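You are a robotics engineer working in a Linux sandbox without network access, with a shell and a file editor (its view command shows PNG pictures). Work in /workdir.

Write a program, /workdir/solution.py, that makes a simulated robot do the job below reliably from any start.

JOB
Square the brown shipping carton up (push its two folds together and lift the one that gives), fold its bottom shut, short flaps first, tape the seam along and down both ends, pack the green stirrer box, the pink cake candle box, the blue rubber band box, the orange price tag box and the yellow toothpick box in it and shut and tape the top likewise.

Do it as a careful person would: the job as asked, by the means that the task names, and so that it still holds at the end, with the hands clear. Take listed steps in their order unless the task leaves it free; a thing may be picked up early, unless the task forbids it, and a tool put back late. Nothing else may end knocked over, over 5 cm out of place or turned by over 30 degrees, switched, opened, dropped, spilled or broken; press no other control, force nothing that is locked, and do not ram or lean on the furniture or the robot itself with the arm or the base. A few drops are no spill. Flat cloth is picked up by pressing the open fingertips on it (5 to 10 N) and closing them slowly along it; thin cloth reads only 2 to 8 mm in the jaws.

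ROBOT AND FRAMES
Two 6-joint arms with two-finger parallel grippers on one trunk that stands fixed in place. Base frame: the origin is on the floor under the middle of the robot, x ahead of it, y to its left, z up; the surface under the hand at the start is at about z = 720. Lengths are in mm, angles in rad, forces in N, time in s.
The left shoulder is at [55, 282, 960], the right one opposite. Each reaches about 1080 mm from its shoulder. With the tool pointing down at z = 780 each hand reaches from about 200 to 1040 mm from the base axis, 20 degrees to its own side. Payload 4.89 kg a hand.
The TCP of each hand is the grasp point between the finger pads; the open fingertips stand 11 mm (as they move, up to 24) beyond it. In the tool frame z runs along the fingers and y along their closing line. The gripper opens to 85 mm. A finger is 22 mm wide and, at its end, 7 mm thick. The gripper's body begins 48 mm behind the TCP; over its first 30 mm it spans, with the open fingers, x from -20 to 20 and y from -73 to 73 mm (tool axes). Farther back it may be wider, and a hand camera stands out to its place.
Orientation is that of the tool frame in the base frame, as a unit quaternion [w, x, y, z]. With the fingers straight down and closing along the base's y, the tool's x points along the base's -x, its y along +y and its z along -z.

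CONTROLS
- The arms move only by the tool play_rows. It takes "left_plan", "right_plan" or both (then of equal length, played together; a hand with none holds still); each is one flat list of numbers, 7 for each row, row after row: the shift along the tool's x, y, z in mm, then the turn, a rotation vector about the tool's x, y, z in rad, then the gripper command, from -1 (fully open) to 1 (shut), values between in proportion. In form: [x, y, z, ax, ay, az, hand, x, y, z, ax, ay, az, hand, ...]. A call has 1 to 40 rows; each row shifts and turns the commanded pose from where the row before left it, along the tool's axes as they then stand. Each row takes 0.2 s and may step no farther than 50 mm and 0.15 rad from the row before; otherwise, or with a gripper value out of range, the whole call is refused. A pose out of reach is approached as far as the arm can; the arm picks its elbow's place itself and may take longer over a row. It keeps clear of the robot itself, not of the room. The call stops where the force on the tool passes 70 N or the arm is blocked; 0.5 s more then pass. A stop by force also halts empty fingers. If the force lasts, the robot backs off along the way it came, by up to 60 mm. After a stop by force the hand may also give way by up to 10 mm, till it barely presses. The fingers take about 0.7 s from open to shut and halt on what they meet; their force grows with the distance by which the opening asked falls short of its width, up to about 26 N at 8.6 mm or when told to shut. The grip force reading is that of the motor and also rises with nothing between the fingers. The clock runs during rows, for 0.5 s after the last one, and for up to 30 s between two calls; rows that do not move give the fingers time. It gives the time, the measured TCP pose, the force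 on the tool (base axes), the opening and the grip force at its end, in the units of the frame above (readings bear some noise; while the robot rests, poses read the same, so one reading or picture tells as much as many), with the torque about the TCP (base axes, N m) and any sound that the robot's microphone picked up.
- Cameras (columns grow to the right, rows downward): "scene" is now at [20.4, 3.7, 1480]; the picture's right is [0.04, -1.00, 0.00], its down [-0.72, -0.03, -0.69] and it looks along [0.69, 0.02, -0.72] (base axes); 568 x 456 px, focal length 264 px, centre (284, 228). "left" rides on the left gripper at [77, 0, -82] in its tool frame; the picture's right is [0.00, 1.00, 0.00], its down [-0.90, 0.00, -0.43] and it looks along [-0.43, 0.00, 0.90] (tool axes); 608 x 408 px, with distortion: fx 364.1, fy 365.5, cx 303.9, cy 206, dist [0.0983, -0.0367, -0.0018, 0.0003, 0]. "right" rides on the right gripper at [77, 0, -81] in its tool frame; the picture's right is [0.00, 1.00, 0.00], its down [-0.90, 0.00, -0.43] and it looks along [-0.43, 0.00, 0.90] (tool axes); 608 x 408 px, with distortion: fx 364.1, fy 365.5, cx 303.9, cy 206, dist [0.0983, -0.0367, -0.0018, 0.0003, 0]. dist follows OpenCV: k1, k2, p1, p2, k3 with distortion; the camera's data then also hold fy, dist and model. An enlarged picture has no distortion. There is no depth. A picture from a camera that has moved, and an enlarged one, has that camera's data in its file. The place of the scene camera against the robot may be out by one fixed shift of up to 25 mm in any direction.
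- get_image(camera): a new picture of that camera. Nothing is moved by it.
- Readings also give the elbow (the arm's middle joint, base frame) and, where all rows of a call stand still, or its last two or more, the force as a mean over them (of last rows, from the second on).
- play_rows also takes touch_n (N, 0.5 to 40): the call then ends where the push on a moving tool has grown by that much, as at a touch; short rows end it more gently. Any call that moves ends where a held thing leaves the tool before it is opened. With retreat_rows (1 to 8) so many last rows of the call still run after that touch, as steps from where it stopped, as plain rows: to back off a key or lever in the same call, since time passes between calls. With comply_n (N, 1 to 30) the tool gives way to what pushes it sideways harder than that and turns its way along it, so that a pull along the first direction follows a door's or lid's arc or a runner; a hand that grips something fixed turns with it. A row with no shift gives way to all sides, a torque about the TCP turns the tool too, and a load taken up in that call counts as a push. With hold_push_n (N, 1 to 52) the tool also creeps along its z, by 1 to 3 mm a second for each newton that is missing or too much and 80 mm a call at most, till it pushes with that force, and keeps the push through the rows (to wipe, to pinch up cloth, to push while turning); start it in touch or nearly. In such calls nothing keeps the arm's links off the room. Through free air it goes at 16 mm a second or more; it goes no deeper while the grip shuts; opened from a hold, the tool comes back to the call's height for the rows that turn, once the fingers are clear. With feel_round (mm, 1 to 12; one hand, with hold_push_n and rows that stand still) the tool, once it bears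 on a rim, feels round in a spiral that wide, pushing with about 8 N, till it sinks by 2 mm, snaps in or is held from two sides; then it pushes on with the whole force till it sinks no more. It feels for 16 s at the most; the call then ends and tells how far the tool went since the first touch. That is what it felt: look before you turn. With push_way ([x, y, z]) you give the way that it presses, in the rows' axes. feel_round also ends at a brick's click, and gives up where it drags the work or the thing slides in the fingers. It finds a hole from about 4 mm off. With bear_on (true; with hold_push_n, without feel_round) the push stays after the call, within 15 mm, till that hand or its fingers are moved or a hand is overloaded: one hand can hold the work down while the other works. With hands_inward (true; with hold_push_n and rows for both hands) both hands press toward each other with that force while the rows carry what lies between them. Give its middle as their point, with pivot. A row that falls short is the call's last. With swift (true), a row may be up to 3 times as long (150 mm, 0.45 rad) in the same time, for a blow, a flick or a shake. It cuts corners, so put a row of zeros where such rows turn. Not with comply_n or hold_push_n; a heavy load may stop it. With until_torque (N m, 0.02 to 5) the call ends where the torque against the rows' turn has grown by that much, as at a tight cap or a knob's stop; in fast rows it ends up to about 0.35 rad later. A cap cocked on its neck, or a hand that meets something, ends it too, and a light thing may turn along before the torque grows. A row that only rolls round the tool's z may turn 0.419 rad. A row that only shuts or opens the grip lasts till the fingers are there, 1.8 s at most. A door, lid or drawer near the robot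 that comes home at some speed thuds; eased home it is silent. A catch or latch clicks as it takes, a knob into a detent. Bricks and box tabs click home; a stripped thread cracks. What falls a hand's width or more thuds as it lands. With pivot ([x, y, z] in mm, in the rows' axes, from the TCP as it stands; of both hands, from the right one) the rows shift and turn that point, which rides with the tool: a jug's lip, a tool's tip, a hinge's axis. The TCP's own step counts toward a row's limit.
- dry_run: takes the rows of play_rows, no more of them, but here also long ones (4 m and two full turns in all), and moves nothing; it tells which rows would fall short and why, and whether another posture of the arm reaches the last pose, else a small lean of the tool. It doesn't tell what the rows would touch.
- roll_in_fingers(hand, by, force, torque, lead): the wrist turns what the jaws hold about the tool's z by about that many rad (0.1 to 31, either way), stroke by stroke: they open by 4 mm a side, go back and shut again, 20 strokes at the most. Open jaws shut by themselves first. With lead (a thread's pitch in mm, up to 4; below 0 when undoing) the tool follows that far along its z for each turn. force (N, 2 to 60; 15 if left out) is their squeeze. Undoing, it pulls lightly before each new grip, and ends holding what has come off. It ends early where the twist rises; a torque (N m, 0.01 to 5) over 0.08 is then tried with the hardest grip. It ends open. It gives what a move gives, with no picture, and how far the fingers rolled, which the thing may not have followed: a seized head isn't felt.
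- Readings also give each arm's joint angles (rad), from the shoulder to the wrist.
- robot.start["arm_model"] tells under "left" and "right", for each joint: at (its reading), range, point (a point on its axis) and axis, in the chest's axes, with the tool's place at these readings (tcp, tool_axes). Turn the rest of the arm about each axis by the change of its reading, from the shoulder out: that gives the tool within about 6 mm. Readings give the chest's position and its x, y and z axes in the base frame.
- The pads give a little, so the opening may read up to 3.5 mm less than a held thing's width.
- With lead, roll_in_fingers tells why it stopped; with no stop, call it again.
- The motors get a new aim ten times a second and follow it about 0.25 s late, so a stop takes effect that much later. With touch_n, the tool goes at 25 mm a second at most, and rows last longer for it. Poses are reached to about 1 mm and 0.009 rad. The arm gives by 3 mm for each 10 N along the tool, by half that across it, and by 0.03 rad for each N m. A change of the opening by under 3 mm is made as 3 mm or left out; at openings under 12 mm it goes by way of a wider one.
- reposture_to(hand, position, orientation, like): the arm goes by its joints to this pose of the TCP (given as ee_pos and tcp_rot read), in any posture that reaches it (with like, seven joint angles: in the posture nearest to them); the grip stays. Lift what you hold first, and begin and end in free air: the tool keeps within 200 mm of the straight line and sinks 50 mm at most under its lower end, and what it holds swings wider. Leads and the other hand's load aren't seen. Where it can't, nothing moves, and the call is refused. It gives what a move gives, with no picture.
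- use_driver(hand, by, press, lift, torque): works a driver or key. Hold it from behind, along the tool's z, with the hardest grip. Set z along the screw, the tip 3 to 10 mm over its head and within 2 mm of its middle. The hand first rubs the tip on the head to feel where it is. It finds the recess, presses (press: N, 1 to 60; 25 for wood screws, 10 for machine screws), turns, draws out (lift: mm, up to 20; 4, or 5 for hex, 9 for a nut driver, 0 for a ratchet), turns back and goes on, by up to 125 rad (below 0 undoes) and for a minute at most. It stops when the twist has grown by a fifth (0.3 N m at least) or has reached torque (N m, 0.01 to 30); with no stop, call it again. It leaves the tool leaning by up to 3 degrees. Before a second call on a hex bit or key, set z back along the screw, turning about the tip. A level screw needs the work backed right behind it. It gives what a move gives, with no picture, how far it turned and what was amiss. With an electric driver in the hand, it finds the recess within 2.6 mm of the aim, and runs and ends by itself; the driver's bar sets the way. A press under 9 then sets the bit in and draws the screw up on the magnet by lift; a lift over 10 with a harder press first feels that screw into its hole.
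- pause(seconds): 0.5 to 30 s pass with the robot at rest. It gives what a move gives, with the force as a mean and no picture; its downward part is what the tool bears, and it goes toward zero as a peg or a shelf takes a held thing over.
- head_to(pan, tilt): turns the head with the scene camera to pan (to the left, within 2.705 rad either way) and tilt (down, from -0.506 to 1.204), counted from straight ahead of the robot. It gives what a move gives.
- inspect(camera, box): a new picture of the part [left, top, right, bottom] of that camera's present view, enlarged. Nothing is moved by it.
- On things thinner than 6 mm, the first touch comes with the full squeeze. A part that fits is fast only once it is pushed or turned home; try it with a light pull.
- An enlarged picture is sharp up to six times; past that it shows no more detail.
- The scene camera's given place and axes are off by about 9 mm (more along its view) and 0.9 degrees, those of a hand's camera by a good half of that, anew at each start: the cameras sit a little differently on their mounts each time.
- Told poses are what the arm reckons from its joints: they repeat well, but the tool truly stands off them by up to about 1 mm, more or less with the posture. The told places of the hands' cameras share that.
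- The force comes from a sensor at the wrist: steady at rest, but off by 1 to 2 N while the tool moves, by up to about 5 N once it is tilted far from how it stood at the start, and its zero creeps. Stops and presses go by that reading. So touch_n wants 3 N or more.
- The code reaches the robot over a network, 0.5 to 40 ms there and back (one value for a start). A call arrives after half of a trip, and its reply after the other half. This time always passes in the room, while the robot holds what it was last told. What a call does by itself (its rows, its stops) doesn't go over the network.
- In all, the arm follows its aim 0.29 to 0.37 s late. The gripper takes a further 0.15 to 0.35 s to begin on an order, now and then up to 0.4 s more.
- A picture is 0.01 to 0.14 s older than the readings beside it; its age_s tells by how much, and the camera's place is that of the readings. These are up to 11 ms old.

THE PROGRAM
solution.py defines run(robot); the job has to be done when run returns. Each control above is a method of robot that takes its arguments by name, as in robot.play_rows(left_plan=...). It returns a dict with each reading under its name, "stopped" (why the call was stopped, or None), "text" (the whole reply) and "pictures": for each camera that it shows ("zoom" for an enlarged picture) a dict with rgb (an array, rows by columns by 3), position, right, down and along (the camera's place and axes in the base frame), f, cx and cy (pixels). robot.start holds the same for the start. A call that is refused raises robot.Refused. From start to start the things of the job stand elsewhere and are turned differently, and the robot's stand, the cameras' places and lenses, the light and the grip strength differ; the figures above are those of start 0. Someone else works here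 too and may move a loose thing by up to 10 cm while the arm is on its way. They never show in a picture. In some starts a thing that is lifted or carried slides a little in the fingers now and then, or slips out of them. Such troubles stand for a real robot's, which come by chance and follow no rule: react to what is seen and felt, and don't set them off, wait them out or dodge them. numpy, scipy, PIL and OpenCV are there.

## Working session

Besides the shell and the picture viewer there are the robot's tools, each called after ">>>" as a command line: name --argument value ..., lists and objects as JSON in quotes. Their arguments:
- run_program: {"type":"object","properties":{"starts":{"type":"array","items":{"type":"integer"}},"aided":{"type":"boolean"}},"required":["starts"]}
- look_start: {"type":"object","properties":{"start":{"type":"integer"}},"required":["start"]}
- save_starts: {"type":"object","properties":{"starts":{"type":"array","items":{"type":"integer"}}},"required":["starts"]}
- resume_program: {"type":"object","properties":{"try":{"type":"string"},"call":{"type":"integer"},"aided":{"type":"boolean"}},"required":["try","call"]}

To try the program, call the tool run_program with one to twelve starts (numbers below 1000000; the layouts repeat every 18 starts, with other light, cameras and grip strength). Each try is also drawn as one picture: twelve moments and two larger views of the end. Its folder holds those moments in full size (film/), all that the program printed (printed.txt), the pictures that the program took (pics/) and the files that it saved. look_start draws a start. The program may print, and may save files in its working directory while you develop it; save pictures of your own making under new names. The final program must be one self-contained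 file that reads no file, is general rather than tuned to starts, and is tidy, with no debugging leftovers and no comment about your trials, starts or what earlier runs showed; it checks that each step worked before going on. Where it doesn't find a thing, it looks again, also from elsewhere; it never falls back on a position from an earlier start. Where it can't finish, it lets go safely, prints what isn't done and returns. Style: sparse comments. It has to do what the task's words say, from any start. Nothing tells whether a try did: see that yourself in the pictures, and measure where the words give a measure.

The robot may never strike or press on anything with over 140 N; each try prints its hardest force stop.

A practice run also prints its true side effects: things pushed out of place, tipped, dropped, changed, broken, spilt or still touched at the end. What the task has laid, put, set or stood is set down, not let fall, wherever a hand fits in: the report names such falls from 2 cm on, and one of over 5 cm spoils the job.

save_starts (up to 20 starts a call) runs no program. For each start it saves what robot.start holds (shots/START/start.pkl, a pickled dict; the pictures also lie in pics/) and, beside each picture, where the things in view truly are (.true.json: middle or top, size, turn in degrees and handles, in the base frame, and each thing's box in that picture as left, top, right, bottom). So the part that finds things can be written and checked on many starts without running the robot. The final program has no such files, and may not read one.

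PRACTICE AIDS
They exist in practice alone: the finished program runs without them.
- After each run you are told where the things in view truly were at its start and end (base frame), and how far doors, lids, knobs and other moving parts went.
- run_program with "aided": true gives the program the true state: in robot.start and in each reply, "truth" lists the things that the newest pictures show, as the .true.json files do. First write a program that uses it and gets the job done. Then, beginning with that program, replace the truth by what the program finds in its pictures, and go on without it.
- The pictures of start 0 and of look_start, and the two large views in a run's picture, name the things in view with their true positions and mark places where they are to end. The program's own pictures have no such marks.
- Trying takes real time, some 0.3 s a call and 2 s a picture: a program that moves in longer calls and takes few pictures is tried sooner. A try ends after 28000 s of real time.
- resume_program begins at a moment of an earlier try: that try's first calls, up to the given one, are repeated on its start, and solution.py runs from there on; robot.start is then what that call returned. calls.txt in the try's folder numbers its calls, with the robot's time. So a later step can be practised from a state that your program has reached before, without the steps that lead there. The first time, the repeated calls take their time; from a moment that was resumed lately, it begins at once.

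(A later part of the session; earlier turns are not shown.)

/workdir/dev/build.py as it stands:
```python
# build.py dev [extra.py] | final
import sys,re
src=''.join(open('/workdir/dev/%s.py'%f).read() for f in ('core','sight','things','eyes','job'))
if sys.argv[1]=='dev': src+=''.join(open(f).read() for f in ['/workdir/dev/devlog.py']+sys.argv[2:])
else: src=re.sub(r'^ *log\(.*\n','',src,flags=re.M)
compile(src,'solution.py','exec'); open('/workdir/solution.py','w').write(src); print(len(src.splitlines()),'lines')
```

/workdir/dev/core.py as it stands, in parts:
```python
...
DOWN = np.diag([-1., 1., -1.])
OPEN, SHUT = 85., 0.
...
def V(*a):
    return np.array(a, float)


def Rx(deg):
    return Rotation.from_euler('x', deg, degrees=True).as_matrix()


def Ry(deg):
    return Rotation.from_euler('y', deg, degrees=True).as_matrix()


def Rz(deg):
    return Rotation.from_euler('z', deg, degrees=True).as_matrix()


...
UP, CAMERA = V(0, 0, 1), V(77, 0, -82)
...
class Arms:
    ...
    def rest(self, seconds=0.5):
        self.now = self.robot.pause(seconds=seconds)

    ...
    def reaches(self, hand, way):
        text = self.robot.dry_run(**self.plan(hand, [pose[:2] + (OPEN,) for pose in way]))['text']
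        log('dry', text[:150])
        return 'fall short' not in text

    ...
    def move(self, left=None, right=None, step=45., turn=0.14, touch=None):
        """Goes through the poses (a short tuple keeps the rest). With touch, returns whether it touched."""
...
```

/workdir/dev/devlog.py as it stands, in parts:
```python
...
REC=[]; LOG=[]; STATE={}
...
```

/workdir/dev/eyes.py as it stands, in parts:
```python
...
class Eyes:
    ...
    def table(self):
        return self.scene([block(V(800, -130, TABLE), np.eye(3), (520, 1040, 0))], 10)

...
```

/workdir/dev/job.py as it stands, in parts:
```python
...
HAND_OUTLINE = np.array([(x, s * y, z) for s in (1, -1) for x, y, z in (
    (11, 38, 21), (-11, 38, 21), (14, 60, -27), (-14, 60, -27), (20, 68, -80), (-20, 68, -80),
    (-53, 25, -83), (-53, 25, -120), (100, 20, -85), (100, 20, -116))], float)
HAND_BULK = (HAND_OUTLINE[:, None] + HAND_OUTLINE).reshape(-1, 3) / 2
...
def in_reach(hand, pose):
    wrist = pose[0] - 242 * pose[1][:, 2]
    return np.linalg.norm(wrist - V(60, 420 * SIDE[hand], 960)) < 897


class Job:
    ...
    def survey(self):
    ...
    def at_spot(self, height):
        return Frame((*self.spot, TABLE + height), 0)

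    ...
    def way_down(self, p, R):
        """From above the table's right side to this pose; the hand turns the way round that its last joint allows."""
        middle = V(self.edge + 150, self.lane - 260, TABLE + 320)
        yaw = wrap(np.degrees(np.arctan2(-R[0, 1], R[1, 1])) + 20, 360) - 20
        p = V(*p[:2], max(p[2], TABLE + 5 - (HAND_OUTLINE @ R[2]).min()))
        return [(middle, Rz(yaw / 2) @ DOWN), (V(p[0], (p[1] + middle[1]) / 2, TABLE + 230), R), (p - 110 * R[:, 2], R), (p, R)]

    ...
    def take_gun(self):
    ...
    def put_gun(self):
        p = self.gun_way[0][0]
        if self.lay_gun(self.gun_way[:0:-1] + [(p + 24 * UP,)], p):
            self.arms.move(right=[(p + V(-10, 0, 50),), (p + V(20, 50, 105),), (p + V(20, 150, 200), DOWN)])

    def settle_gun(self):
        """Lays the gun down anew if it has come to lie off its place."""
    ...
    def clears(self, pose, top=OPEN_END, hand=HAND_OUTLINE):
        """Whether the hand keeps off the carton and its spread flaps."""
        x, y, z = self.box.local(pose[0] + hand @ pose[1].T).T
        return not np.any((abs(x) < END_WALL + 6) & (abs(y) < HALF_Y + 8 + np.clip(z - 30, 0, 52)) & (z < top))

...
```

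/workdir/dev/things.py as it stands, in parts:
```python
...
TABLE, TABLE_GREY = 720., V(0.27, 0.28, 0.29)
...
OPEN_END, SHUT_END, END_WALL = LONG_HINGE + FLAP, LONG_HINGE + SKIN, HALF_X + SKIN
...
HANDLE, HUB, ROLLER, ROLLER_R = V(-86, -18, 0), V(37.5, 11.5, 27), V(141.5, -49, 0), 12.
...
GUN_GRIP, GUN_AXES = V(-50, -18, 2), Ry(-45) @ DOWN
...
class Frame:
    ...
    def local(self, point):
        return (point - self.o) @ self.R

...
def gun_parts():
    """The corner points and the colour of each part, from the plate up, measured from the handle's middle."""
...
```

```bash
cd /workdir && cat dev/core.py dev/things.py; cat runs/076_start8003/log.txt | cut -c1-260 | head -60; cat runs/076_start8003/printed.txt | head
```

```text
"""Squares up a shipping carton, tapes its bottom, packs five boxes in it, and shuts and tapes its top.

Lengths are in mm and angles in degrees. Things are found by fitting their known shapes to the edges in the pictures.
"""
import re
from contextlib import suppress
from itertools import product

import cv2
import numpy as np
from scipy.optimize import least_squares, minimize
from scipy.spatial import ConvexHull
from scipy.spatial.transform import Rotation

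HANDS = ('left', 'right')
SIDE = {'left': 1, 'right': -1}
DOWN = np.diag([-1., 1., -1.])
OPEN, SHUT = 85., 0.


class Trouble(Exception):
    pass


def V(*a):
    return np.array(a, float)


def Rx(deg):
    return Rotation.from_euler('x', deg, degrees=True).as_matrix()


def Ry(deg):
    return Rotation.from_euler('y', deg, degrees=True).as_matrix()


def Rz(deg):
    return Rotation.from_euler('z', deg, degrees=True).as_matrix()


def sin(deg):
    return np.sin(np.radians(deg))


def cos(deg):
    return np.cos(np.radians(deg))


def wrap(deg, period=180):
    return (deg + period / 2) % period - period / 2


UP, CAMERA = V(0, 0, 1), V(77, 0, -82)


def reach(gap):
    """How far the fingertips stand beyond the TCP at this opening."""
    return 23.7 - 57.15 * (0.9936 - np.sqrt(1 - (gap / 114.3 - 0.113) ** 2))


def tip_at(point, R, gap, x=0., y=0.):
    """The pose that puts the point (x, y) of the fingertips' plane on the given point."""
    return point - R @ V(x, y, reach(gap)), R, gap


def flat_side(hand, lean=0.):
    """Fingers down, closing along x, camera outward, leaning outward."""
    return Rx(-SIDE[hand] * lean) @ Rz(-90 * SIDE[hand]) @ DOWN


def looking_at(point, R, distance):
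    """The pose with these axes whose camera looks at the point."""
    return point - R @ (CAMERA + distance * V(-0.43, 0, 0.9)), R


def shifted(pose, by):
    return (pose[0] + by,) + tuple(pose[1:])


class Arms:
    """Straight-line moves of both hands. A pose is (position, axes, opening)."""

    def __init__(self, robot):
        self.robot, self.now, self.row = robot, robot.start, 0
        self.aim = {h: self.pose(h) + (min(self.gap(h), OPEN),) for h in HANDS}

    def pose(self, hand):
        w, x, y, z = self.now[hand + '_tcp_rot']
        return V(*self.now[hand + '_ee_pos']), Rotation.from_quat([x, y, z, w]).as_matrix()

    def force(self, hand):
        return V(*self.now[hand + '_contact_force'])

    def moment(self, hand):
        return V(*self.now[hand + '_moment'])

    def gap(self, hand):
        return self.now[hand + '_finger_gap']

    def holds(self, hand):
        return self.aim[hand][2] == SHUT and self.gap(hand) > 10

    def lag(self, hand):
        return self.pose(hand)[0] - self.aim[hand][0]

    def rest(self, seconds=0.5):
        self.now = self.robot.pause(seconds=seconds)

    def plan(self, hand, path):
        (p, R, _), rows = self.aim[hand], []
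        for p1, R1, gap in path:
            rows += [*R.T @ (p1 - p), *Rotation.from_matrix(R.T @ R1).as_rotvec(), 1 - 2 * gap / OPEN]
            p, R = p1, R1
        return {hand + '_plan': [round(float(v), 5) for v in rows]}

    def reaches(self, hand, way):
        text = self.robot.dry_run(**self.plan(hand, [pose[:2] + (OPEN,) for pose in way]))['text']
        log('dry', text[:150])
        return 'fall short' not in text

    def play(self, paths, **options):
        """Plays one pose a row; returns why it stopped, or None."""
        count, first = len(next(iter(paths.values()))), 0
        while first < count:
            plans, last = {}, min(count, first + 40)
            for hand, path in paths.items():
                plans.update(self.plan(hand, path[first:last]))
                self.aim[hand] = path[last - 1]
            self.now = self.robot.play_rows(**plans, **options)
            why = self.now['stopped']
            if why:
                log('STOP', why[:70], list(paths), self.force('left'), self.force('right'))
                row = re.search(r'row (\d+)', why)
                self.row = first + (int(row.group(1)) if row else 1) - 1
                for hand in HANDS:
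                    gap = paths[hand][min(self.row, count - 1)][2] if hand in paths else self.aim[hand][2]
                    self.aim[hand] = self.pose(hand) + (gap,)
                return why
            first = last

    def rows(self, ways, step, turn):
        at = {h: self.aim[h] for h in ways}
        paths = {h: [] for h in ways}
        for i in range(max(map(len, ways.values()))):
            goal = {h: (tuple(w[min(i, len(w) - 1)]) + at[h][len(w[min(i, len(w) - 1)]):]) for h, w in ways.items()}
            spin = {h: Rotation.from_matrix(at[h][1].T @ goal[h][1]).as_rotvec() for h in ways}
            n = max(max(np.linalg.norm(goal[h][0] - at[h][0]) / step, np.linalg.norm(spin[h]) / turn) for h in ways)
            n = max(1, int(np.ceil(n)))
            for h in ways:
                paths[h] += [(at[h][0] + (goal[h][0] - at[h][0]) * k / n,
                              at[h][1] @ Rotation.from_rotvec(spin[h] * k / n).as_matrix(), goal[h][2])
                             for k in range(1, n + 1)]
            at = goal
        return paths

    def move(self, left=None, right=None, step=45., turn=0.14, touch=None):
        """Goes through the poses (a short tuple keeps the rest). With touch, returns whether it touched."""
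        ways = {h: w if isinstance(w, list) else [w] for h, w in zip(HANDS, (left, right)) if w is not None}
        paths, still = self.rows(ways, step, turn), {h: [self.aim[h]] for h in HANDS if h not in ways}
        for tries in range(6):
            why = self.play(paths, **({'touch_n': touch} if touch else {}))
            if not why:
                break
            if 'left the tool' in why or 'blocked' in why and not tries:
                to_go = {h: path[self.row:] or path[-1:] for h, path in paths.items()}
                for _ in range(3):  # a stop also eases the other hand, which may be holding something down
                    if not still or not self.play(self.rows(still, 4, turn)):
                        break
                paths = self.rows(to_go, *((20, 0.07) if 'blocked' in why else (48, 0.145)))
            elif touch and 'as much as was asked' in why:
                return True
            else:
                raise Trouble(why)
        for hand in ways:
            if np.linalg.norm(self.lag(hand)) > 25:
                self.rest(1.5)
            if np.linalg.norm(self.lag(hand)) > 25:
                self.aim[hand] = self.pose(hand) + self.aim[hand][2:]
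                raise Trouble('the %s hand fell short of its aim' % hand)
        return False

    def go(self, hand, way, **options):
        return self.move(**{hand: way}, **options)

    def by(self, hand, shift):
        return (self.aim[hand][0] + shift,)

    def grip(self, hand, gap):
        self.play({hand: [self.aim[hand][:2] + (gap,)]})


# ---------------------------------------------------------------- the things of the job

TABLE, TABLE_GREY = 720., V(0.27, 0.28, 0.29)

# The carton: half length and width to the middle of the card, which is 2 * SKIN thick.
HALF_X, HALF_Y, SKIN, FLAP = 106.75, 71.75, 1.75, 70.
SHORT_HINGE, LONG_HINGE = 47., 51.  # from the middle of the walls
OPEN_END, SHUT_END, END_WALL = LONG_HINGE + FLAP, LONG_HINGE + SKIN, HALF_X + SKIN
SHORT_FLAP, LONG_FLAP = 134., 204.

GOODS = {'green': (118, 45, 30), 'pink': (100, 50, 26), 'blue': (75, 52, 34),
         'orange': (82, 40, 28), 'yellow': (75, 42, 30)}
BOARDS, BOARD_TOP = {'left': (330, 150), 'right': (180, 110)}, TABLE + 12

# The gun's frame: x along the handle toward the roller, z up as it lies.
HANDLE, HUB, ROLLER, ROLLER_R = V(-86, -18, 0), V(37.5, 11.5, 27), V(141.5, -49, 0), 12.
GUN_MIDDLE, HANDLE_GAP = TABLE + 29, 22.
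GUN_GRIP, GUN_AXES = V(-50, -18, 2), Ry(-45) @ DOWN

# hue, its spread, least saturation, least value
COLOURS = {'wood': (35, 13, 0.2, 0.35), 'rim': (30, 16, 0.35, 0.12), 'tape': (32, 9, 0.6, 0.12), 'red': (2, 12, 0.55, 0.22),
           'green': (128, 38, 0.19, 0.12), 'pink': (338, 24, 0.17, 0.2), 'blue': (221, 12, 0.3, 0.14),
           'orange': (24, 7.5, 0.54, 0.25), 'yellow': (50, 11, 0.6, 0.18)}


class Frame:
    def __init__(self, origin, yaw, pitch=0., roll=0.):
        self.o, self.yaw, self.pitch, self.roll = V(*origin), yaw, pitch, roll
        self.R = Rotation.from_euler('ZYX', (yaw, pitch, roll), degrees=True).as_matrix()

    def __call__(self, x, y, z=0.):
        return self.o + self.R @ V(x, y, z)

    def local(self, point):
        return (point - self.o) @ self.R

    def near(self, other, distance, turn, period=180):
        return np.linalg.norm((self.o - other.o)[:2]) < distance and abs(wrap(self.yaw - other.yaw, period)) < turn


# A model makes a shape of its figures, which begin with x, y and yaw.

def board_model(hand):
    return lambda x: [block(V(x[0], x[1], (TABLE + BOARD_TOP) / 2), Rz(x[2]), (*BOARDS[hand], BOARD_TOP - TABLE))]


def flat_model(x):
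    """The two upper panels of the folded carton, which gapes a little."""
    at = Frame((x[0], x[1], TABLE), x[2])
    return [block(at(0, -70, 12.5), at.R, (2 * OPEN_END, LONG_FLAP, 0)),
            block(at(0, 105, 9.7), at.R @ Rx(-2.3), (2 * (SHORT_HINGE + FLAP), SHORT_FLAP, 0))]


def lying_model(far_end):
    """The carton on an end wall, open toward the robot. Further figure: its skew."""
    def model(x):
        axes = Rz(x[2]) @ np.array([[1, 0, 0], [0, 1, sin(x[3])], [0, 0, cos(x[3])]])
        middle = V(x[0], x[1], TABLE + END_WALL) + axes @ V((far_end - OPEN_END + 2) / 2, 0, 0)
        return [block(middle, axes, (far_end + OPEN_END - 2, 2 * (HALF_Y + SKIN), 2 * END_WALL))]
    return model


def standing_model(lower_end):
    """Further figures: its skew and, unless it is shut, the inward angles of the left and the right flap."""
    def model(x):
        o, R = V(x[0], x[1], TABLE + lower_end), Rz(x[2]) @ np.array([[1, -sin(x[3]), 0], [0, cos(x[3]), 0], [0, 0, 1]])
        low, high, width = 4 - lower_end, SHORT_HINGE + SKIN, 2 * (HALF_Y + SKIN)
        shape = [block(o + UP * (low + high) / 2, R, (2 * END_WALL, width, high - low))]
        for s, angle in zip((1, -1), x[4:]):
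            flap = R @ Rx(s * angle)
            shape += [block(o + R @ V(0, s * HALF_Y, LONG_HINGE) + flap[:, 2] * FLAP / 2, flap, (LONG_FLAP, 2 * SKIN, FLAP)),
                      block(o + R @ V(s * HALF_X, 0, SHORT_HINGE + FLAP / 2), R, (2 * SKIN, SHORT_FLAP, FLAP))]
        return shape if len(x) > 4 else shape + [block(o + UP * LONG_HINGE, R, (LONG_FLAP, width, 2 * SKIN))]
    return model


def gun_parts():
    """The corner points and the colour of each part, from the plate up, measured from the handle's middle."""
    drum = lambda radius, *zs: [(*HUB[:2] + radius * V(cos(t), sin(t)), z) for t in range(0, 360, 30) for z in zs]
    plate = [(x, y, -27) for x, y in ((-38, 26), (71, 26), (153, -46), (147, -56), (-38, -29))]
    handle = corners([block(HANDLE, np.eye(3), (135, 23, 30))])
    parts = (plate, None), (drum(36, -25), 'red'), (drum(52, -24, 24), 'tape'), (handle, 'red'), (drum(36, 26), 'red')
    return [(points - HANDLE, colour) for points, colour in parts]


def goods_model(size):
    """Further figures: z, pitch and roll."""
    return lambda x: [block(V(x[0], x[1], x[3]), Rz(x[2]) @ Ry(x[4]) @ Rx(x[5]), size)]
177 carton [704.9 -52.3  -0.3  -2.9] 0.63
177 dry every row is in reach
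180 dry every row is in reach
184 fallen gun 1344 [ 854.6 -141.   741.  -143.4   -3.6  181. ] [86.5 82.9]
184 dry every row is in reach
191 dry every row is in reach
194 fallen gun 1064 [ 853.8 -140.4  739.8 -142.8   -3.8  179.5] [91.1 85.7]
Traceback (most recent call last):
  File "solution.py", line 1721, in run
    try: MAIN(Spy(robot))
         ~~~~^^^^^^^^^^^^
  File "solution.py", line 1734, in MAIN
    job.settle_gun(); e.table(); print('settled')
    ~~~~~~~~~~~~~~^^
  File "solution.py", line 1341, in settle_gun
    if self.see_gun().near(self.gun_place, 36, 25):
       ~~~~~~~~~~~~^^
  File "solution.py", line 1209, in see_gun
    self.fetch_gun()
    ~~~~~~~~~~~~~~^^
  File "solution.py", line 1267, in fetch_gun
    there, home = self.ways_to_fetch(self.find_gun())
                  ~~~~~~~~~~~~~~~~~~^^^^^^^^^^^^^^^^^
  File "solution.py", line 1261, in ways_to_fetch
    raise Trouble('the tape gun fell and lies out of reach')
<run_path>.Trouble: the tape gun fell and lies out of reach

ution.py", line 1209, in see_gun
    self.fetch_gun()
    ~~~~~~~~~~~~~~^^
  File "solution.py", line 1267, in fetch_gun
    there, home = self.ways_to_fetch(self.find_gun())
                  ~~~~~~~~~~~~~~~~~~^^^^^^^^^^^^^^^^^
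  File "solution.py", line 1261, in ways_to_fetch
    raise Trouble('the tape gun fell and lies out of reach')
<run_path>.Trouble: the tape gun fell and lies out of reach
```

```bash
cd /workdir && cat dev/mkres.py; grep -n "survey\|gun at" runs/073_start8003/log.txt | head; cat > /tmp/ana.py <<'E'
import sys
src=''.join(open('/workdir/dev/%s.py'%f).read() for f in ('core','sight','things','eyes','job'))
log=lambda *a:None
exec(src)
import re
L=open('/workdir/runs/073_start8003/log.txt').read()
print([l for l in L.splitlines() if 'survey' in l or 'gun at' in l])
E
python3 /tmp/ana.py
```

```text
# mkres.py RUNDIR : probe that restores the job's state after the injected drop and goes on with settle_gun
import sys,re as _re; sys.path.insert(0,'/workdir/dev'); import rec
src=''.join(open('/workdir/dev/%s.py'%f).read() for f in ('core','sight','things','eyes','job')); exec(src)
out='STATES=[]\n'
for d in sys.argv[1:]:
    R=rec.load(d); e=Eyes.__new__(Eyes); e.gain={}; e.fix={c:np.zeros(6) for c in ('scene','left','right')}
    for c in e.fix: e.view(c,{'pictures':{c:next(r for r in R if r['cam']==c)['pic']}})
    fix={c:[r for r in R if r['cam']==c][-1]['fix'].tolist() for c in e.fix}
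    L=open('/workdir/runs/%s/log.txt'%d).read().splitlines(); L=L[:next(i for i,l in enumerate(L) if 'DROPPED' in l)+1]
    nums=lambda l:[float(v) for v in _re.findall(r'-?\d+\.?\d*',l)]
    s=nums([l for l in L if ' survey ' in l][0]); g=nums([l for l in L if 'gun at' in l][0]); b=nums([l for l in L if ' carton ' in l][-1])
    t=nums(L[-1])[0]; call=next(l for l in open('/workdir/runs/%s/calls.txt'%d) if l.split()[0].isdigit() and float(l.split()[1])>t+1.5)
    print(d,'resume at',call.strip())
    out+='STATES.append(%r)\n'%dict(t=float(call.split()[1]),fix=fix,gain={c:np.array(v).tolist() for c,v in e.gain.items()},edge=s[1],lane=s[2],gun=g[1:5],box=b[1:4])
out+='''
NOTES=False
def MAIN(robot):
    S=min(STATES,key=lambda s:abs(s['t']-robot.start['t'])); job=Job(robot); e=job.eyes
    for c in e.fix: e.fix[c][:]=S['fix'][c]; e.gain[c]=np.array(S['gain'][c])
    job.edge,job.lane=S['edge'],S['lane']; job.gun=job.gun_place=Frame(S['gun'][:3],S['gun'][3]); job.box=Frame((*S['box'][:2],TABLE+OPEN_END),S['box'][2])
    job.settle_gun(); e.table(); print('settled')
'''
open('/tmp/res.py','w').write(out)
3:19 survey 598.0 -54.0 (array([ 805.8, -477.9,  749. ]), np.float64(10.069402137254855))
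50:147 gun at [ 808.1 -478.5  749. ] 10.2
['19 survey 598.0 -54.0 (array([ 805.8, -477.9,  749. ]), np.float64(10.069402137254855))', '147 gun at [ 808.1 -478.5  749. ] 10.2']
```

```bash
cd /workdir && cat > /tmp/ana.py <<'E'
import sys
src=''.join(open('/workdir/dev/%s.py'%f).read() for f in ('core','sight','things','eyes','job'))
log=lambda *a:None
exec(src)
from collections import Counter
j=Job.__new__(Job); j.edge,j.lane=598.,-54.; j.gun_place=Frame((808.1,-478.5,749),10.2); j.box=Frame((704.9,-52.3,TABLE+OPEN_END),-0.3)
gun=Frame((853.8,-140.4,739.8),-142.8,-3.8,179.5)
quarter=2
turn, roll = ((0, 0), (0, 45), (180, 255), (180, 315))[quarter]
goal = Frame(j.gun_place.o, j.gun_place.yaw + turn, 0, roll)
goal.o[2] = TABLE - min(((points + HANDLE) @ goal.R[2]).min() for points, _ in gun_parts())
C=Counter()
for back, turn, lean, aside in product((55, 85,115), (0, 180), range(-45, 46, 10), range(-20, 21, 10)):
    grip, axes = V(-back, HANDLE[1], 0), Rx(-90 * quarter) @ Ry(-lean) @ Rz(turn) @ DOWN
    there, home = j.way_down(gun(*grip), gun.R @ Rx(aside) @ axes), j.way_down(goal(*grip), goal.R @ axes)
    x, y, z = (grip + HAND_BULK @ axes.T - HUB * V(1, 1, 0)).T
    k=(all(in_reach('right',p) for p in there[2:]),all(j.clears(p,SHUT_END+8,HAND_BULK) for p in there[2:]),all(in_reach('right',p) for p in home[2:]),all(j.clears(p,SHUT_END+8,HAND_BULK) for p in home[2:]),bool(np.all((np.hypot(x, y) > 56) | (abs(z) > 32))))
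    C[k]+=1
print(C, j.box.local(gun(-55,-18)), j.box.local(gun(-115,-18)))
E
python3 /tmp/ana.py; ls runs/076_start8003 runs/076_start8003/pics
```

```text
Counter({(False, True, False, True, True): 110, (False, True, True, True, True): 75, (True, False, True, True, False): 49, (True, True, True, True, True): 24, (True, True, True, True, False): 23, (True, False, True, True, True): 14, (False, True, True, True, False): 3, (False, False, True, True, True): 2}) [ 203.84677892  -68.19704338 -105.00179682] [ 251.34332659  -31.75166052 -108.97823084]
runs/076_start8003:
calls.txt
film
film.png
log.txt
pics
printed.txt
rec.pkl
solution.py

runs/076_start8003/pics:
130_scene.json
130_scene.png
133_right.json
133_right.png
136_right.json
136_right.png
141_right.json
141_right.png
145_right.json
145_right.png
150_right.json
150_right.png
154_right.json
154_right.png
```

```bash
cd /workdir && cat >> /tmp/ana.py <<'E'
for back, turn, lean, aside in product((55, 85,115), (0, 180), range(-45, 46, 10), range(-20, 21, 10)):
    grip, axes = V(-back, HANDLE[1], 0), Rx(-90 * quarter) @ Ry(-lean) @ Rz(turn) @ DOWN
    there, home = j.way_down(gun(*grip), gun.R @ Rx(aside) @ axes), j.way_down(goal(*grip), goal.R @ axes)
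    x, y, z = (grip + HAND_BULK @ axes.T - HUB * V(1, 1, 0)).T
    k=(all(in_reach('right',p) for p in there[2:]),all(j.clears(p,SHUT_END+8,HAND_BULK) for p in there[2:]),all(in_reach('right',p) for p in home[2:]),all(j.clears(p,SHUT_END+8,HAND_BULK) for p in home[2:]),bool(np.all((np.hypot(x, y) > 56) | (abs(z) > 32))))
    if sum(k)>=4 and k[0]: print(back,turn,lean,aside,k)
E
python3 /tmp/ana.py | awk '{print}' | head -80
```

```text
Counter({(False, True, False, True, True): 110, (False, True, True, True, True): 75, (True, False, True, True, False): 49, (True, True, True, True, True): 24, (True, True, True, True, False): 23, (True, False, True, True, True): 14, (False, True, True, True, False): 3, (False, False, True, True, True): 2}) [ 203.84677892  -68.19704338 -105.00179682] [ 251.34332659  -31.75166052 -108.97823084]
55 0 -45 -20 (True, True, True, True, False)
55 0 -35 -20 (True, True, True, True, False)
55 0 -25 -20 (True, True, True, True, False)
55 0 -25 -10 (True, True, True, True, False)
55 0 -15 -20 (True, True, True, True, False)
55 0 -15 -10 (True, True, True, True, False)
55 0 -15 0 (True, True, True, True, False)
55 0 -5 10 (True, True, True, True, True)
55 0 -5 20 (True, True, True, True, True)
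55 180 -45 -20 (True, True, True, True, False)
55 180 -35 -20 (True, True, True, True, False)
55 180 -25 -20 (True, True, True, True, False)
55 180 -25 -10 (True, True, True, True, False)
55 180 -15 -20 (True, True, True, True, False)
55 180 -15 -10 (True, True, True, True, False)
55 180 -5 10 (True, True, True, True, False)
85 0 -45 -20 (True, True, True, True, False)
85 0 -35 -20 (True, True, True, True, True)
85 0 -35 -10 (True, True, True, True, True)
85 0 -35 0 (True, False, True, True, True)
85 0 -35 10 (True, False, True, True, True)
85 0 -35 20 (True, False, True, True, True)
85 0 -25 -20 (True, True, True, True, True)
85 0 -25 -10 (True, True, True, True, True)
85 0 -25 0 (True, True, True, True, True)
85 0 -25 10 (True, True, True, True, True)
85 0 -25 20 (True, False, True, True, True)
85 0 -15 0 (True, True, True, True, True)
85 0 -15 10 (True, True, True, True, True)
85 0 -15 20 (True, True, True, True, True)
85 180 -45 -20 (True, True, True, True, False)
85 180 -35 -20 (True, True, True, True, False)
85 180 -35 -10 (True, True, True, True, False)
85 180 -25 -20 (True, True, True, True, False)
85 180 -25 -10 (True, True, True, True, False)
85 180 -15 0 (True, True, True, True, True)
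85 180 -15 10 (True, True, True, True, True)
85 180 -15 20 (True, False, True, True, True)
115 0 -45 -20 (True, True, True, True, True)
115 0 -45 -10 (True, False, True, True, True)
115 0 -45 0 (True, False, True, True, True)
115 0 -45 10 (True, False, True, True, True)
115 0 -45 20 (True, False, True, True, True)
115 0 -35 -20 (True, True, True, True, True)
115 0 -35 -10 (True, True, True, True, True)
115 0 -35 0 (True, True, True, True, True)
115 0 -35 10 (True, False, True, True, True)
115 0 -35 20 (True, False, True, True, True)
115 0 -25 -10 (True, True, True, True, True)
115 0 -25 0 (True, True, True, True, True)
115 0 -25 10 (True, True, True, True, True)
115 0 -25 20 (True, False, True, True, True)
115 0 -15 20 (True, True, True, True, True)
115 180 -45 -20 (True, True, True, True, False)
115 180 -35 -20 (True, True, True, True, False)
115 180 -35 -10 (True, True, True, True, False)
115 180 -25 -10 (True, True, True, True, True)
115 180 -25 0 (True, True, True, True, True)
115 180 -25 10 (True, False, True, True, True)
115 180 -25 20 (True, False, True, True, True)
115 180 -15 20 (True, True, True, True, True)
```

View /workdir/runs/076_start8003/pics/150_right.png

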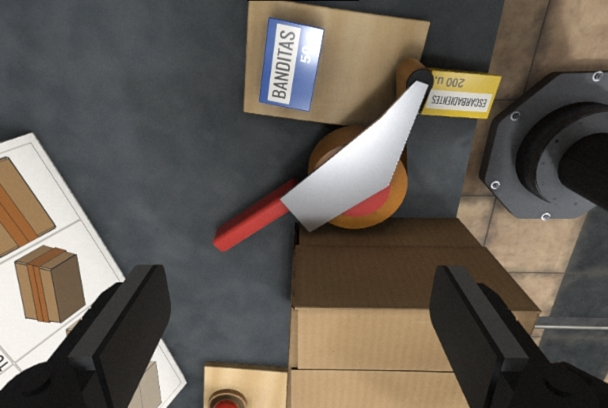

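```bash
cd /workdir && sed -i 's/^quarter=2/gun=Frame(gun.o-gun.R@HANDLE,-142.8,-3.8,179.5); print(gun.o)\nquarter=2/' /tmp/ana.py && python3 /tmp/ana.py | head -70; sed -n '/def fallen_gun/,/def roller/p' dev/eyes.py
```

```text
[ 774.57495224 -177.93792351  745.65628773]
Counter({(True, False, True, True, True): 81, (True, False, True, True, False): 75, (False, False, False, True, True): 74, (False, True, False, True, True): 36, (False, False, True, True, True): 22, (False, True, True, True, True): 8, (True, True, True, True, True): 4}) [ 124.81936437 -106.14927181  -99.14550909] [ 172.31591204  -69.70388895 -103.12194311]
55 0 -5 -20 (True, False, True, True, True)
55 0 -5 -10 (True, False, True, True, True)
55 0 -5 0 (True, False, True, True, True)
55 0 -5 10 (True, False, True, True, True)
55 0 -5 20 (True, False, True, True, True)
55 0 5 -10 (True, False, True, True, True)
55 0 5 0 (True, False, True, True, True)
55 0 5 10 (True, False, True, True, True)
55 0 5 20 (True, False, True, True, True)
55 180 5 -10 (True, False, True, True, True)
55 180 5 0 (True, False, True, True, True)
55 180 5 10 (True, False, True, True, True)
55 180 5 20 (True, False, True, True, True)
85 0 -35 -20 (True, False, True, True, True)
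85 0 -35 -10 (True, False, True, True, True)
85 0 -35 0 (True, False, True, True, True)
85 0 -35 10 (True, False, True, True, True)
85 0 -35 20 (True, False, True, True, True)
85 0 -25 -20 (True, False, True, True, True)
85 0 -25 -10 (True, False, True, True, True)
85 0 -25 0 (True, False, True, True, True)
85 0 -25 10 (True, False, True, True, True)
85 0 -25 20 (True, False, True, True, True)
85 0 -15 -20 (True, False, True, True, True)
85 0 -15 -10 (True, False, True, True, True)
85 0 -15 0 (True, False, True, True, True)
85 0 -15 10 (True, False, True, True, True)
85 0 -15 20 (True, False, True, True, True)
85 0 -5 -20 (True, False, True, True, True)
85 0 -5 -10 (True, False, True, True, True)
85 0 -5 0 (True, False, True, True, True)
85 0 -5 10 (True, False, True, True, True)
85 0 -5 20 (True, False, True, True, True)
85 0 5 10 (True, False, True, True, True)
85 0 5 20 (True, False, True, True, True)
85 180 -15 -20 (True, False, True, True, True)
85 180 -15 -10 (True, False, True, True, True)
85 180 -15 0 (True, False, True, True, True)
85 180 -15 10 (True, False, True, True, True)
85 180 -15 20 (True, False, True, True, True)
85 180 -5 -20 (True, False, True, True, True)
85 180 -5 -10 (True, False, True, True, True)
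85 180 -5 0 (True, False, True, True, True)
85 180 -5 10 (True, False, True, True, True)
85 180 -5 20 (True, False, True, True, True)
85 180 5 10 (True, False, True, True, True)
85 180 5 20 (True, False, True, True, True)
115 0 -45 -20 (True, False, True, True, True)
115 0 -45 -10 (True, False, True, True, True)
115 0 -45 0 (True, False, True, True, True)
115 0 -45 10 (True, False, True, True, True)
115 0 -45 20 (True, False, True, True, True)
115 0 -35 -20 (True, False, True, True, True)
115 0 -35 -10 (True, False, True, True, True)
115 0 -35 0 (True, False, True, True, True)
115 0 -35 10 (True, False, True, True, True)
115 0 -35 20 (True, False, True, True, True)
115 0 -25 -20 (True, False, True, True, True)
115 0 -25 -10 (True, False, True, True, True)
115 0 -25 0 (True, False, True, True, True)
115 0 -25 10 (True, False, True, True, True)
115 0 -25 20 (True, False, True, True, True)
115 0 -15 -20 (True, True, True, True, True)
115 0 -15 -10 (True, False, True, True, True)
115 0 -15 0 (True, False, True, True, True)
115 0 -15 10 (True, False, True, True, True)
115 0 -15 20 (True, False, True, True, True)
115 0 -5 -10 (True, True, True, True, True)
    def fallen_gun(self, views):
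        """The gun in any pose: the lowest one whose drawing agrees with the colours in all of the views."""
        parts, ink = gun_parts(), {None: 1, 'tape': 2, 'red': 3}
        outline = np.vstack([points for points, _ in parts])
        masks = [np.maximum(2 * view.mask('tape', 0.45), 3 * view.mask('red', 0.45))[::2, ::2] for view in views]
        gain = np.array([[0, 0, 0, 0], [0, 0, -0.4, -1], [-0.4, 0, 0.4, -0.4], [-1, 0, -1, 1]])  # drawn, seen

        def frame(x):
            at = Frame(x[:3], *x[3:])
            at.o[2] = max(at.o[2], TABLE - (outline @ at.R[2]).min())
            return at

        def agreement(at):
            counts = np.zeros((4, 4))
            for view, mask in zip(views, masks):
                drawn = np.zeros_like(mask)
                for points, colour in parts[::1 if at.local(view.eye)[2] > 0 else -1]:
                    pixels = np.int32(8 * view.project(at.o + points @ at.R.T))
                    cv2.fillConvexPoly(drawn, cv2.convexHull(pixels), ink[colour], shift=4)
                counts += np.bincount((4 * drawn + mask)[drawn > 0], minlength=16).reshape(4, 4)
            return counts

        def misfit(x):
            at = frame(x)
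            return 20 * at(*-HANDLE)[2] + at.o[2] - x[2] - np.sum(gain * agreement(at))

        def polish(x):
            return minimize(misfit, x, method='Nelder-Mead', options={'initial_simplex': x + 8 * np.eye(7, 6), 'maxfev': 250}).x

        guesses = []
        for view, pixels in ((view, pixels) for view in views for pixels in view.blobs('red', GUN_MIDDLE, 1200)[:3]):
            middle, way = pixels.mean(0), np.linalg.eigh(np.cov(pixels.T))[1][:, 1]
            ends = middle + np.outer(np.percentile((pixels - middle) @ way, [0, 100]), way)
            for one, other in product(*np.stack([view.back(ends, TABLE + z) for z in range(15, 230, 15)], 1)):
                for x, y, z in (one - other, other - one)[:2 * int(abs(np.linalg.norm(one - other) - 135) < 25)]:
                    yaw, pitch = np.degrees([np.arctan2(y, x), np.arctan2(-z, np.hypot(x, y))])
                    guesses += [V(*(one + other) / 2, yaw, pitch, roll) for roll in (0, 90, 180, 270)]
        if guesses:
            at = frame(polish(min(map(polish, sorted(guesses, key=misfit)[:4]), key=misfit)))
            counts = agreement(at)[2:]
            log('fallen gun', len(guesses), V(*at.o, at.yaw, at.pitch, at.roll), 100 * counts[:, 2:].diagonal() / (counts.sum(1) + 1))
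            if np.all(counts[:, 2:].diagonal() > V(0.5, 0.72) * counts.sum(1)):
                return Frame(at(*-HANDLE), at.yaw, at.pitch, at.roll)

    def roller(self, place, axes):
```

```bash
cd /workdir && cat dev/x14.py dev/x15.py; cat dev/devlog.py
```

```text
# dev only: lets the gun fall during one carry
import inspect as _inspect, copy
_move=Arms.move; DROP={}
def move(s,left=None,right=None,**kw):
    names=[f.function for f in _inspect.stack(0)[1:5]]; name=next((n for n in names if n in('take_gun','put_gun','draw_strip','fetch_gun')),''); job=STATE['job']
    if not DROP:
        rng=np.random.default_rng(int(abs(s.robot.start['left_ee_pos'][0])*10)); DROP.update(phase=rng.choice(list(PHASES)),u=rng.random(),done=False)
    if not DROP['done'] and right is not None and job.gun_way and s.holds('right'):
        last=right[-1] if isinstance(right,list) else right
        up=np.allclose(last[0],job.gun_way[-1][0])
        phase={'take_gun':'A' if up else '','put_gun':'D' if np.allclose(last[0],job.gun_way[2][0]) else '','draw_strip':'C' if up else 'B'}.get(name)
        if phase==DROP['phase']:
            lo,hi={'A':(0.2,0.9),'B':(0.0,0.5),'C':(0.0,0.8),'D':(0,0.7)}[phase]
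            path=s.rows({'right':right if isinstance(right,list) else [right]},45,0.14)['right']
            k=int(len(path)*(lo+(hi-lo)*DROP['u'])); DROP['done']=True
            s.play({'right':[p if i<k else p[:2]+(45.,) for i,p in enumerate(path[:k+4])]})
            s.grip('right',SHUT); log('DROPPED',phase,k,len(path)); print('dropped',phase,k,len(path),s.now['t'])
            AFTER(job)
            if k+4>=len(path): return False
            right=path[-1][:2]+(SHUT,)
    return _move(s,left,right,**kw)
Arms.move=move
PHASES='ABCD'
class Done(BaseException): pass
def AFTER(job):
    a,e=job.arms,job.eyes
    a.move(right=(V(660,-260,TABLE+450),DOWN,OPEN)); a.rest(2)
    e.table(); e.hands('right')
    T=[t for t in REC[-1]['truth']+REC[-2]['truth'] if 'gun' in t['name']]
    print(T[:1])
    if T:
        c=V(*T[0]['centre'])
        for R in (Rz(-20)@DOWN, flat_side('right',15)):
            a.move(right=looking_at(c,R,400)+(OPEN,)); e.hands('right')
    raise Done
def MAIN(robot):
    try: _run(robot)
    except Done: pass
NOTES=False
AFTER=lambda job:None
def MAIN(robot):
    turn=Job.turn_over
    def stop(job):
        job.park(); job.eyes.table(); raise Done
    Job.turn_over=stop
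    try: _run(robot)
    except Done: print('reached turn_over')


np.set_printoptions(precision=1, suppress=True, linewidth=200)
import sys, pickle, traceback
REC=[]; LOG=[]; STATE={}
def log(*a):
    f=lambda v:('%.2f'%v if abs(v)<1.01 else '%.1f'%v) if isinstance(v,(float,np.floating)) else str(v)
    LOG.append('%.0f '%STATE['job'].arms.now['t']+' '.join(map(f,a)))
def things(r):
    T=r.get('truth',[]); return T['things'] if isinstance(T,dict) else T
def note(job,*names):
    if not STATE.get('aided'): return ''
    job.eyes.scene([block(V(720,-70,820),np.eye(3),(300,420,240))],0)
    T={t['name'].replace('brown shipping ',''):t for t in REC[-1]['truth']}; s=[]
    if 'carton' in T and 'carton back wall' in T: s.append('w %s y%.0f'%(((V(*T['carton']['centre'])+T['carton back wall']['centre'])/2).round().astype(int),wrap(T['carton']['yaw'])))
    for k,t in T.items():
        if 'now' in t and (abs(t['now'])>4) and k not in('carton right wall','carton left wall'): s.append('%s %.0f'%(''.join(w[0] for w in k.split()[1:]),t['now']))
        if any(n in k for n in names): s.append('%s %s y%.0f t%s'%(k[:6],[int(v) for v in t['centre']],t['yaw'],t['tilt']))
    return '| '+'; '.join(s)
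class Spy:
    def __init__(s,robot): s.robot=robot
    def __getattr__(s,k):
        f=getattr(s.robot,k)
        if k not in('get_image','inspect'): return f
        def g(**kw):
            r=f(**kw); p=dict(next(iter(r['pictures'].values()))); p['rgb']=cv2.imencode('.png',p['rgb'])[1]
            fr=sys._getframe(1); names=[]
            while fr and len(names)<4: names.append(fr.f_code.co_name); fr=fr.f_back
            j=STATE.get('job'); STATE['aided']='truth' in r and NOTES
            REC.append(dict(tag='<'.join(n for n in names[1:] if n[0]!='<'),cam=kw['camera'],pic=p,truth=things(r),t=j.arms.now['t'] if j else 0,line=len(LOG),
                poses={h:j.arms.pose(h) for h in HANDS} if j else None,fix=j.eyes.fix[kw['camera']].copy() if j else None))
            return r
        return g
_init=Job.__init__
def init(s,robot): _init(s,robot); STATE['job']=s
Job.__init__=init
_let=Job.let_go
def let(s): LOG.append(traceback.format_exc()[-700:]); note(s); _let(s)
Job.let_go=let
_run=run
def run(robot):
    try: MAIN(Spy(robot))
    except Exception: LOG.append(traceback.format_exc()); print(LOG[-1][-400:])
    open('log.txt','w').write('\n'.join(LOG)+'\n'); pickle.dump(REC,open('rec.pkl','wb'))
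MAIN=_run; NOTES=True
```

```bash
cd /workdir && cat > dev/x16.py <<'E'
# dev only: puts the gun down on an edge or on its back, then lets settle_gun deal with it
NOTES=False
def MAIN(robot):
    job=Job(robot); a,e=job.arms,job.eyes
    rng=np.random.default_rng(int(abs(robot.start['left_ee_pos'][0])*10))
    job.survey(); job.box=job.at_spot(OPEN_END)
    Job.see_shut=lambda s,*h:None
    a.move(left=(V(660,300,TABLE+400),DOWN))
    job.take_gun()
    roll=rng.choice(ROLLS)
    for _ in range(40):
        yaw=rng.uniform(-60,100) if roll>0 else rng.uniform(-100,40)
        R=Rz(yaw)@Rx(roll)@GUN_AXES; hub=V(job.edge+rng.uniform(230,300),job.lane-rng.uniform(170,250),0)
        p=hub-Rz(yaw)@V(85,0,0); p[2]=TABLE+8-(HAND_OUTLINE@R[2]).min(); p[2]=max(p[2],TABLE+75)
        way=[(V(*p[:2],TABLE+330),Rz(yaw)@Ry(30)@Rx(roll*0.7)@GUN_AXES),(p+100*UP,R),(p,R)]
        if (p-242*R[:,2])[2]>TABLE+95 and a.reaches('right',way): break
        if (p-242*R[:,2])[2]<=TABLE+95:
            p[2]+=TABLE+96-(p-242*R[:,2])[2]; way[1:]=[(p+100*UP,R),(p,R)]
            if a.reaches('right',way): break
    else: print('no way'); job.put_gun(); return
    a.move(right=way); a.grip('right',OPEN); a.rest(1); job.put_back=None
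    a.move(right=[(p-70*R[:,2]+20*UP,),(p-70*R[:,2]+150*UP,),way[0],(V(660,-260,TABLE+450),DOWN)])
    e.table(); log('DROPPED',roll,yaw,p); print('dropped',roll,round(yaw),p.round(),[(t['centre'],t['yaw'],t['tilt']) for t in REC[-1]['truth'] if 'gun' in t['name']])
    job.settle_gun(); e.table(); print('settled')
ROLLS=[90,120,120,-120]
E
python3 dev/build.py dev dev/x16.py
```

```text
1749 lines
```

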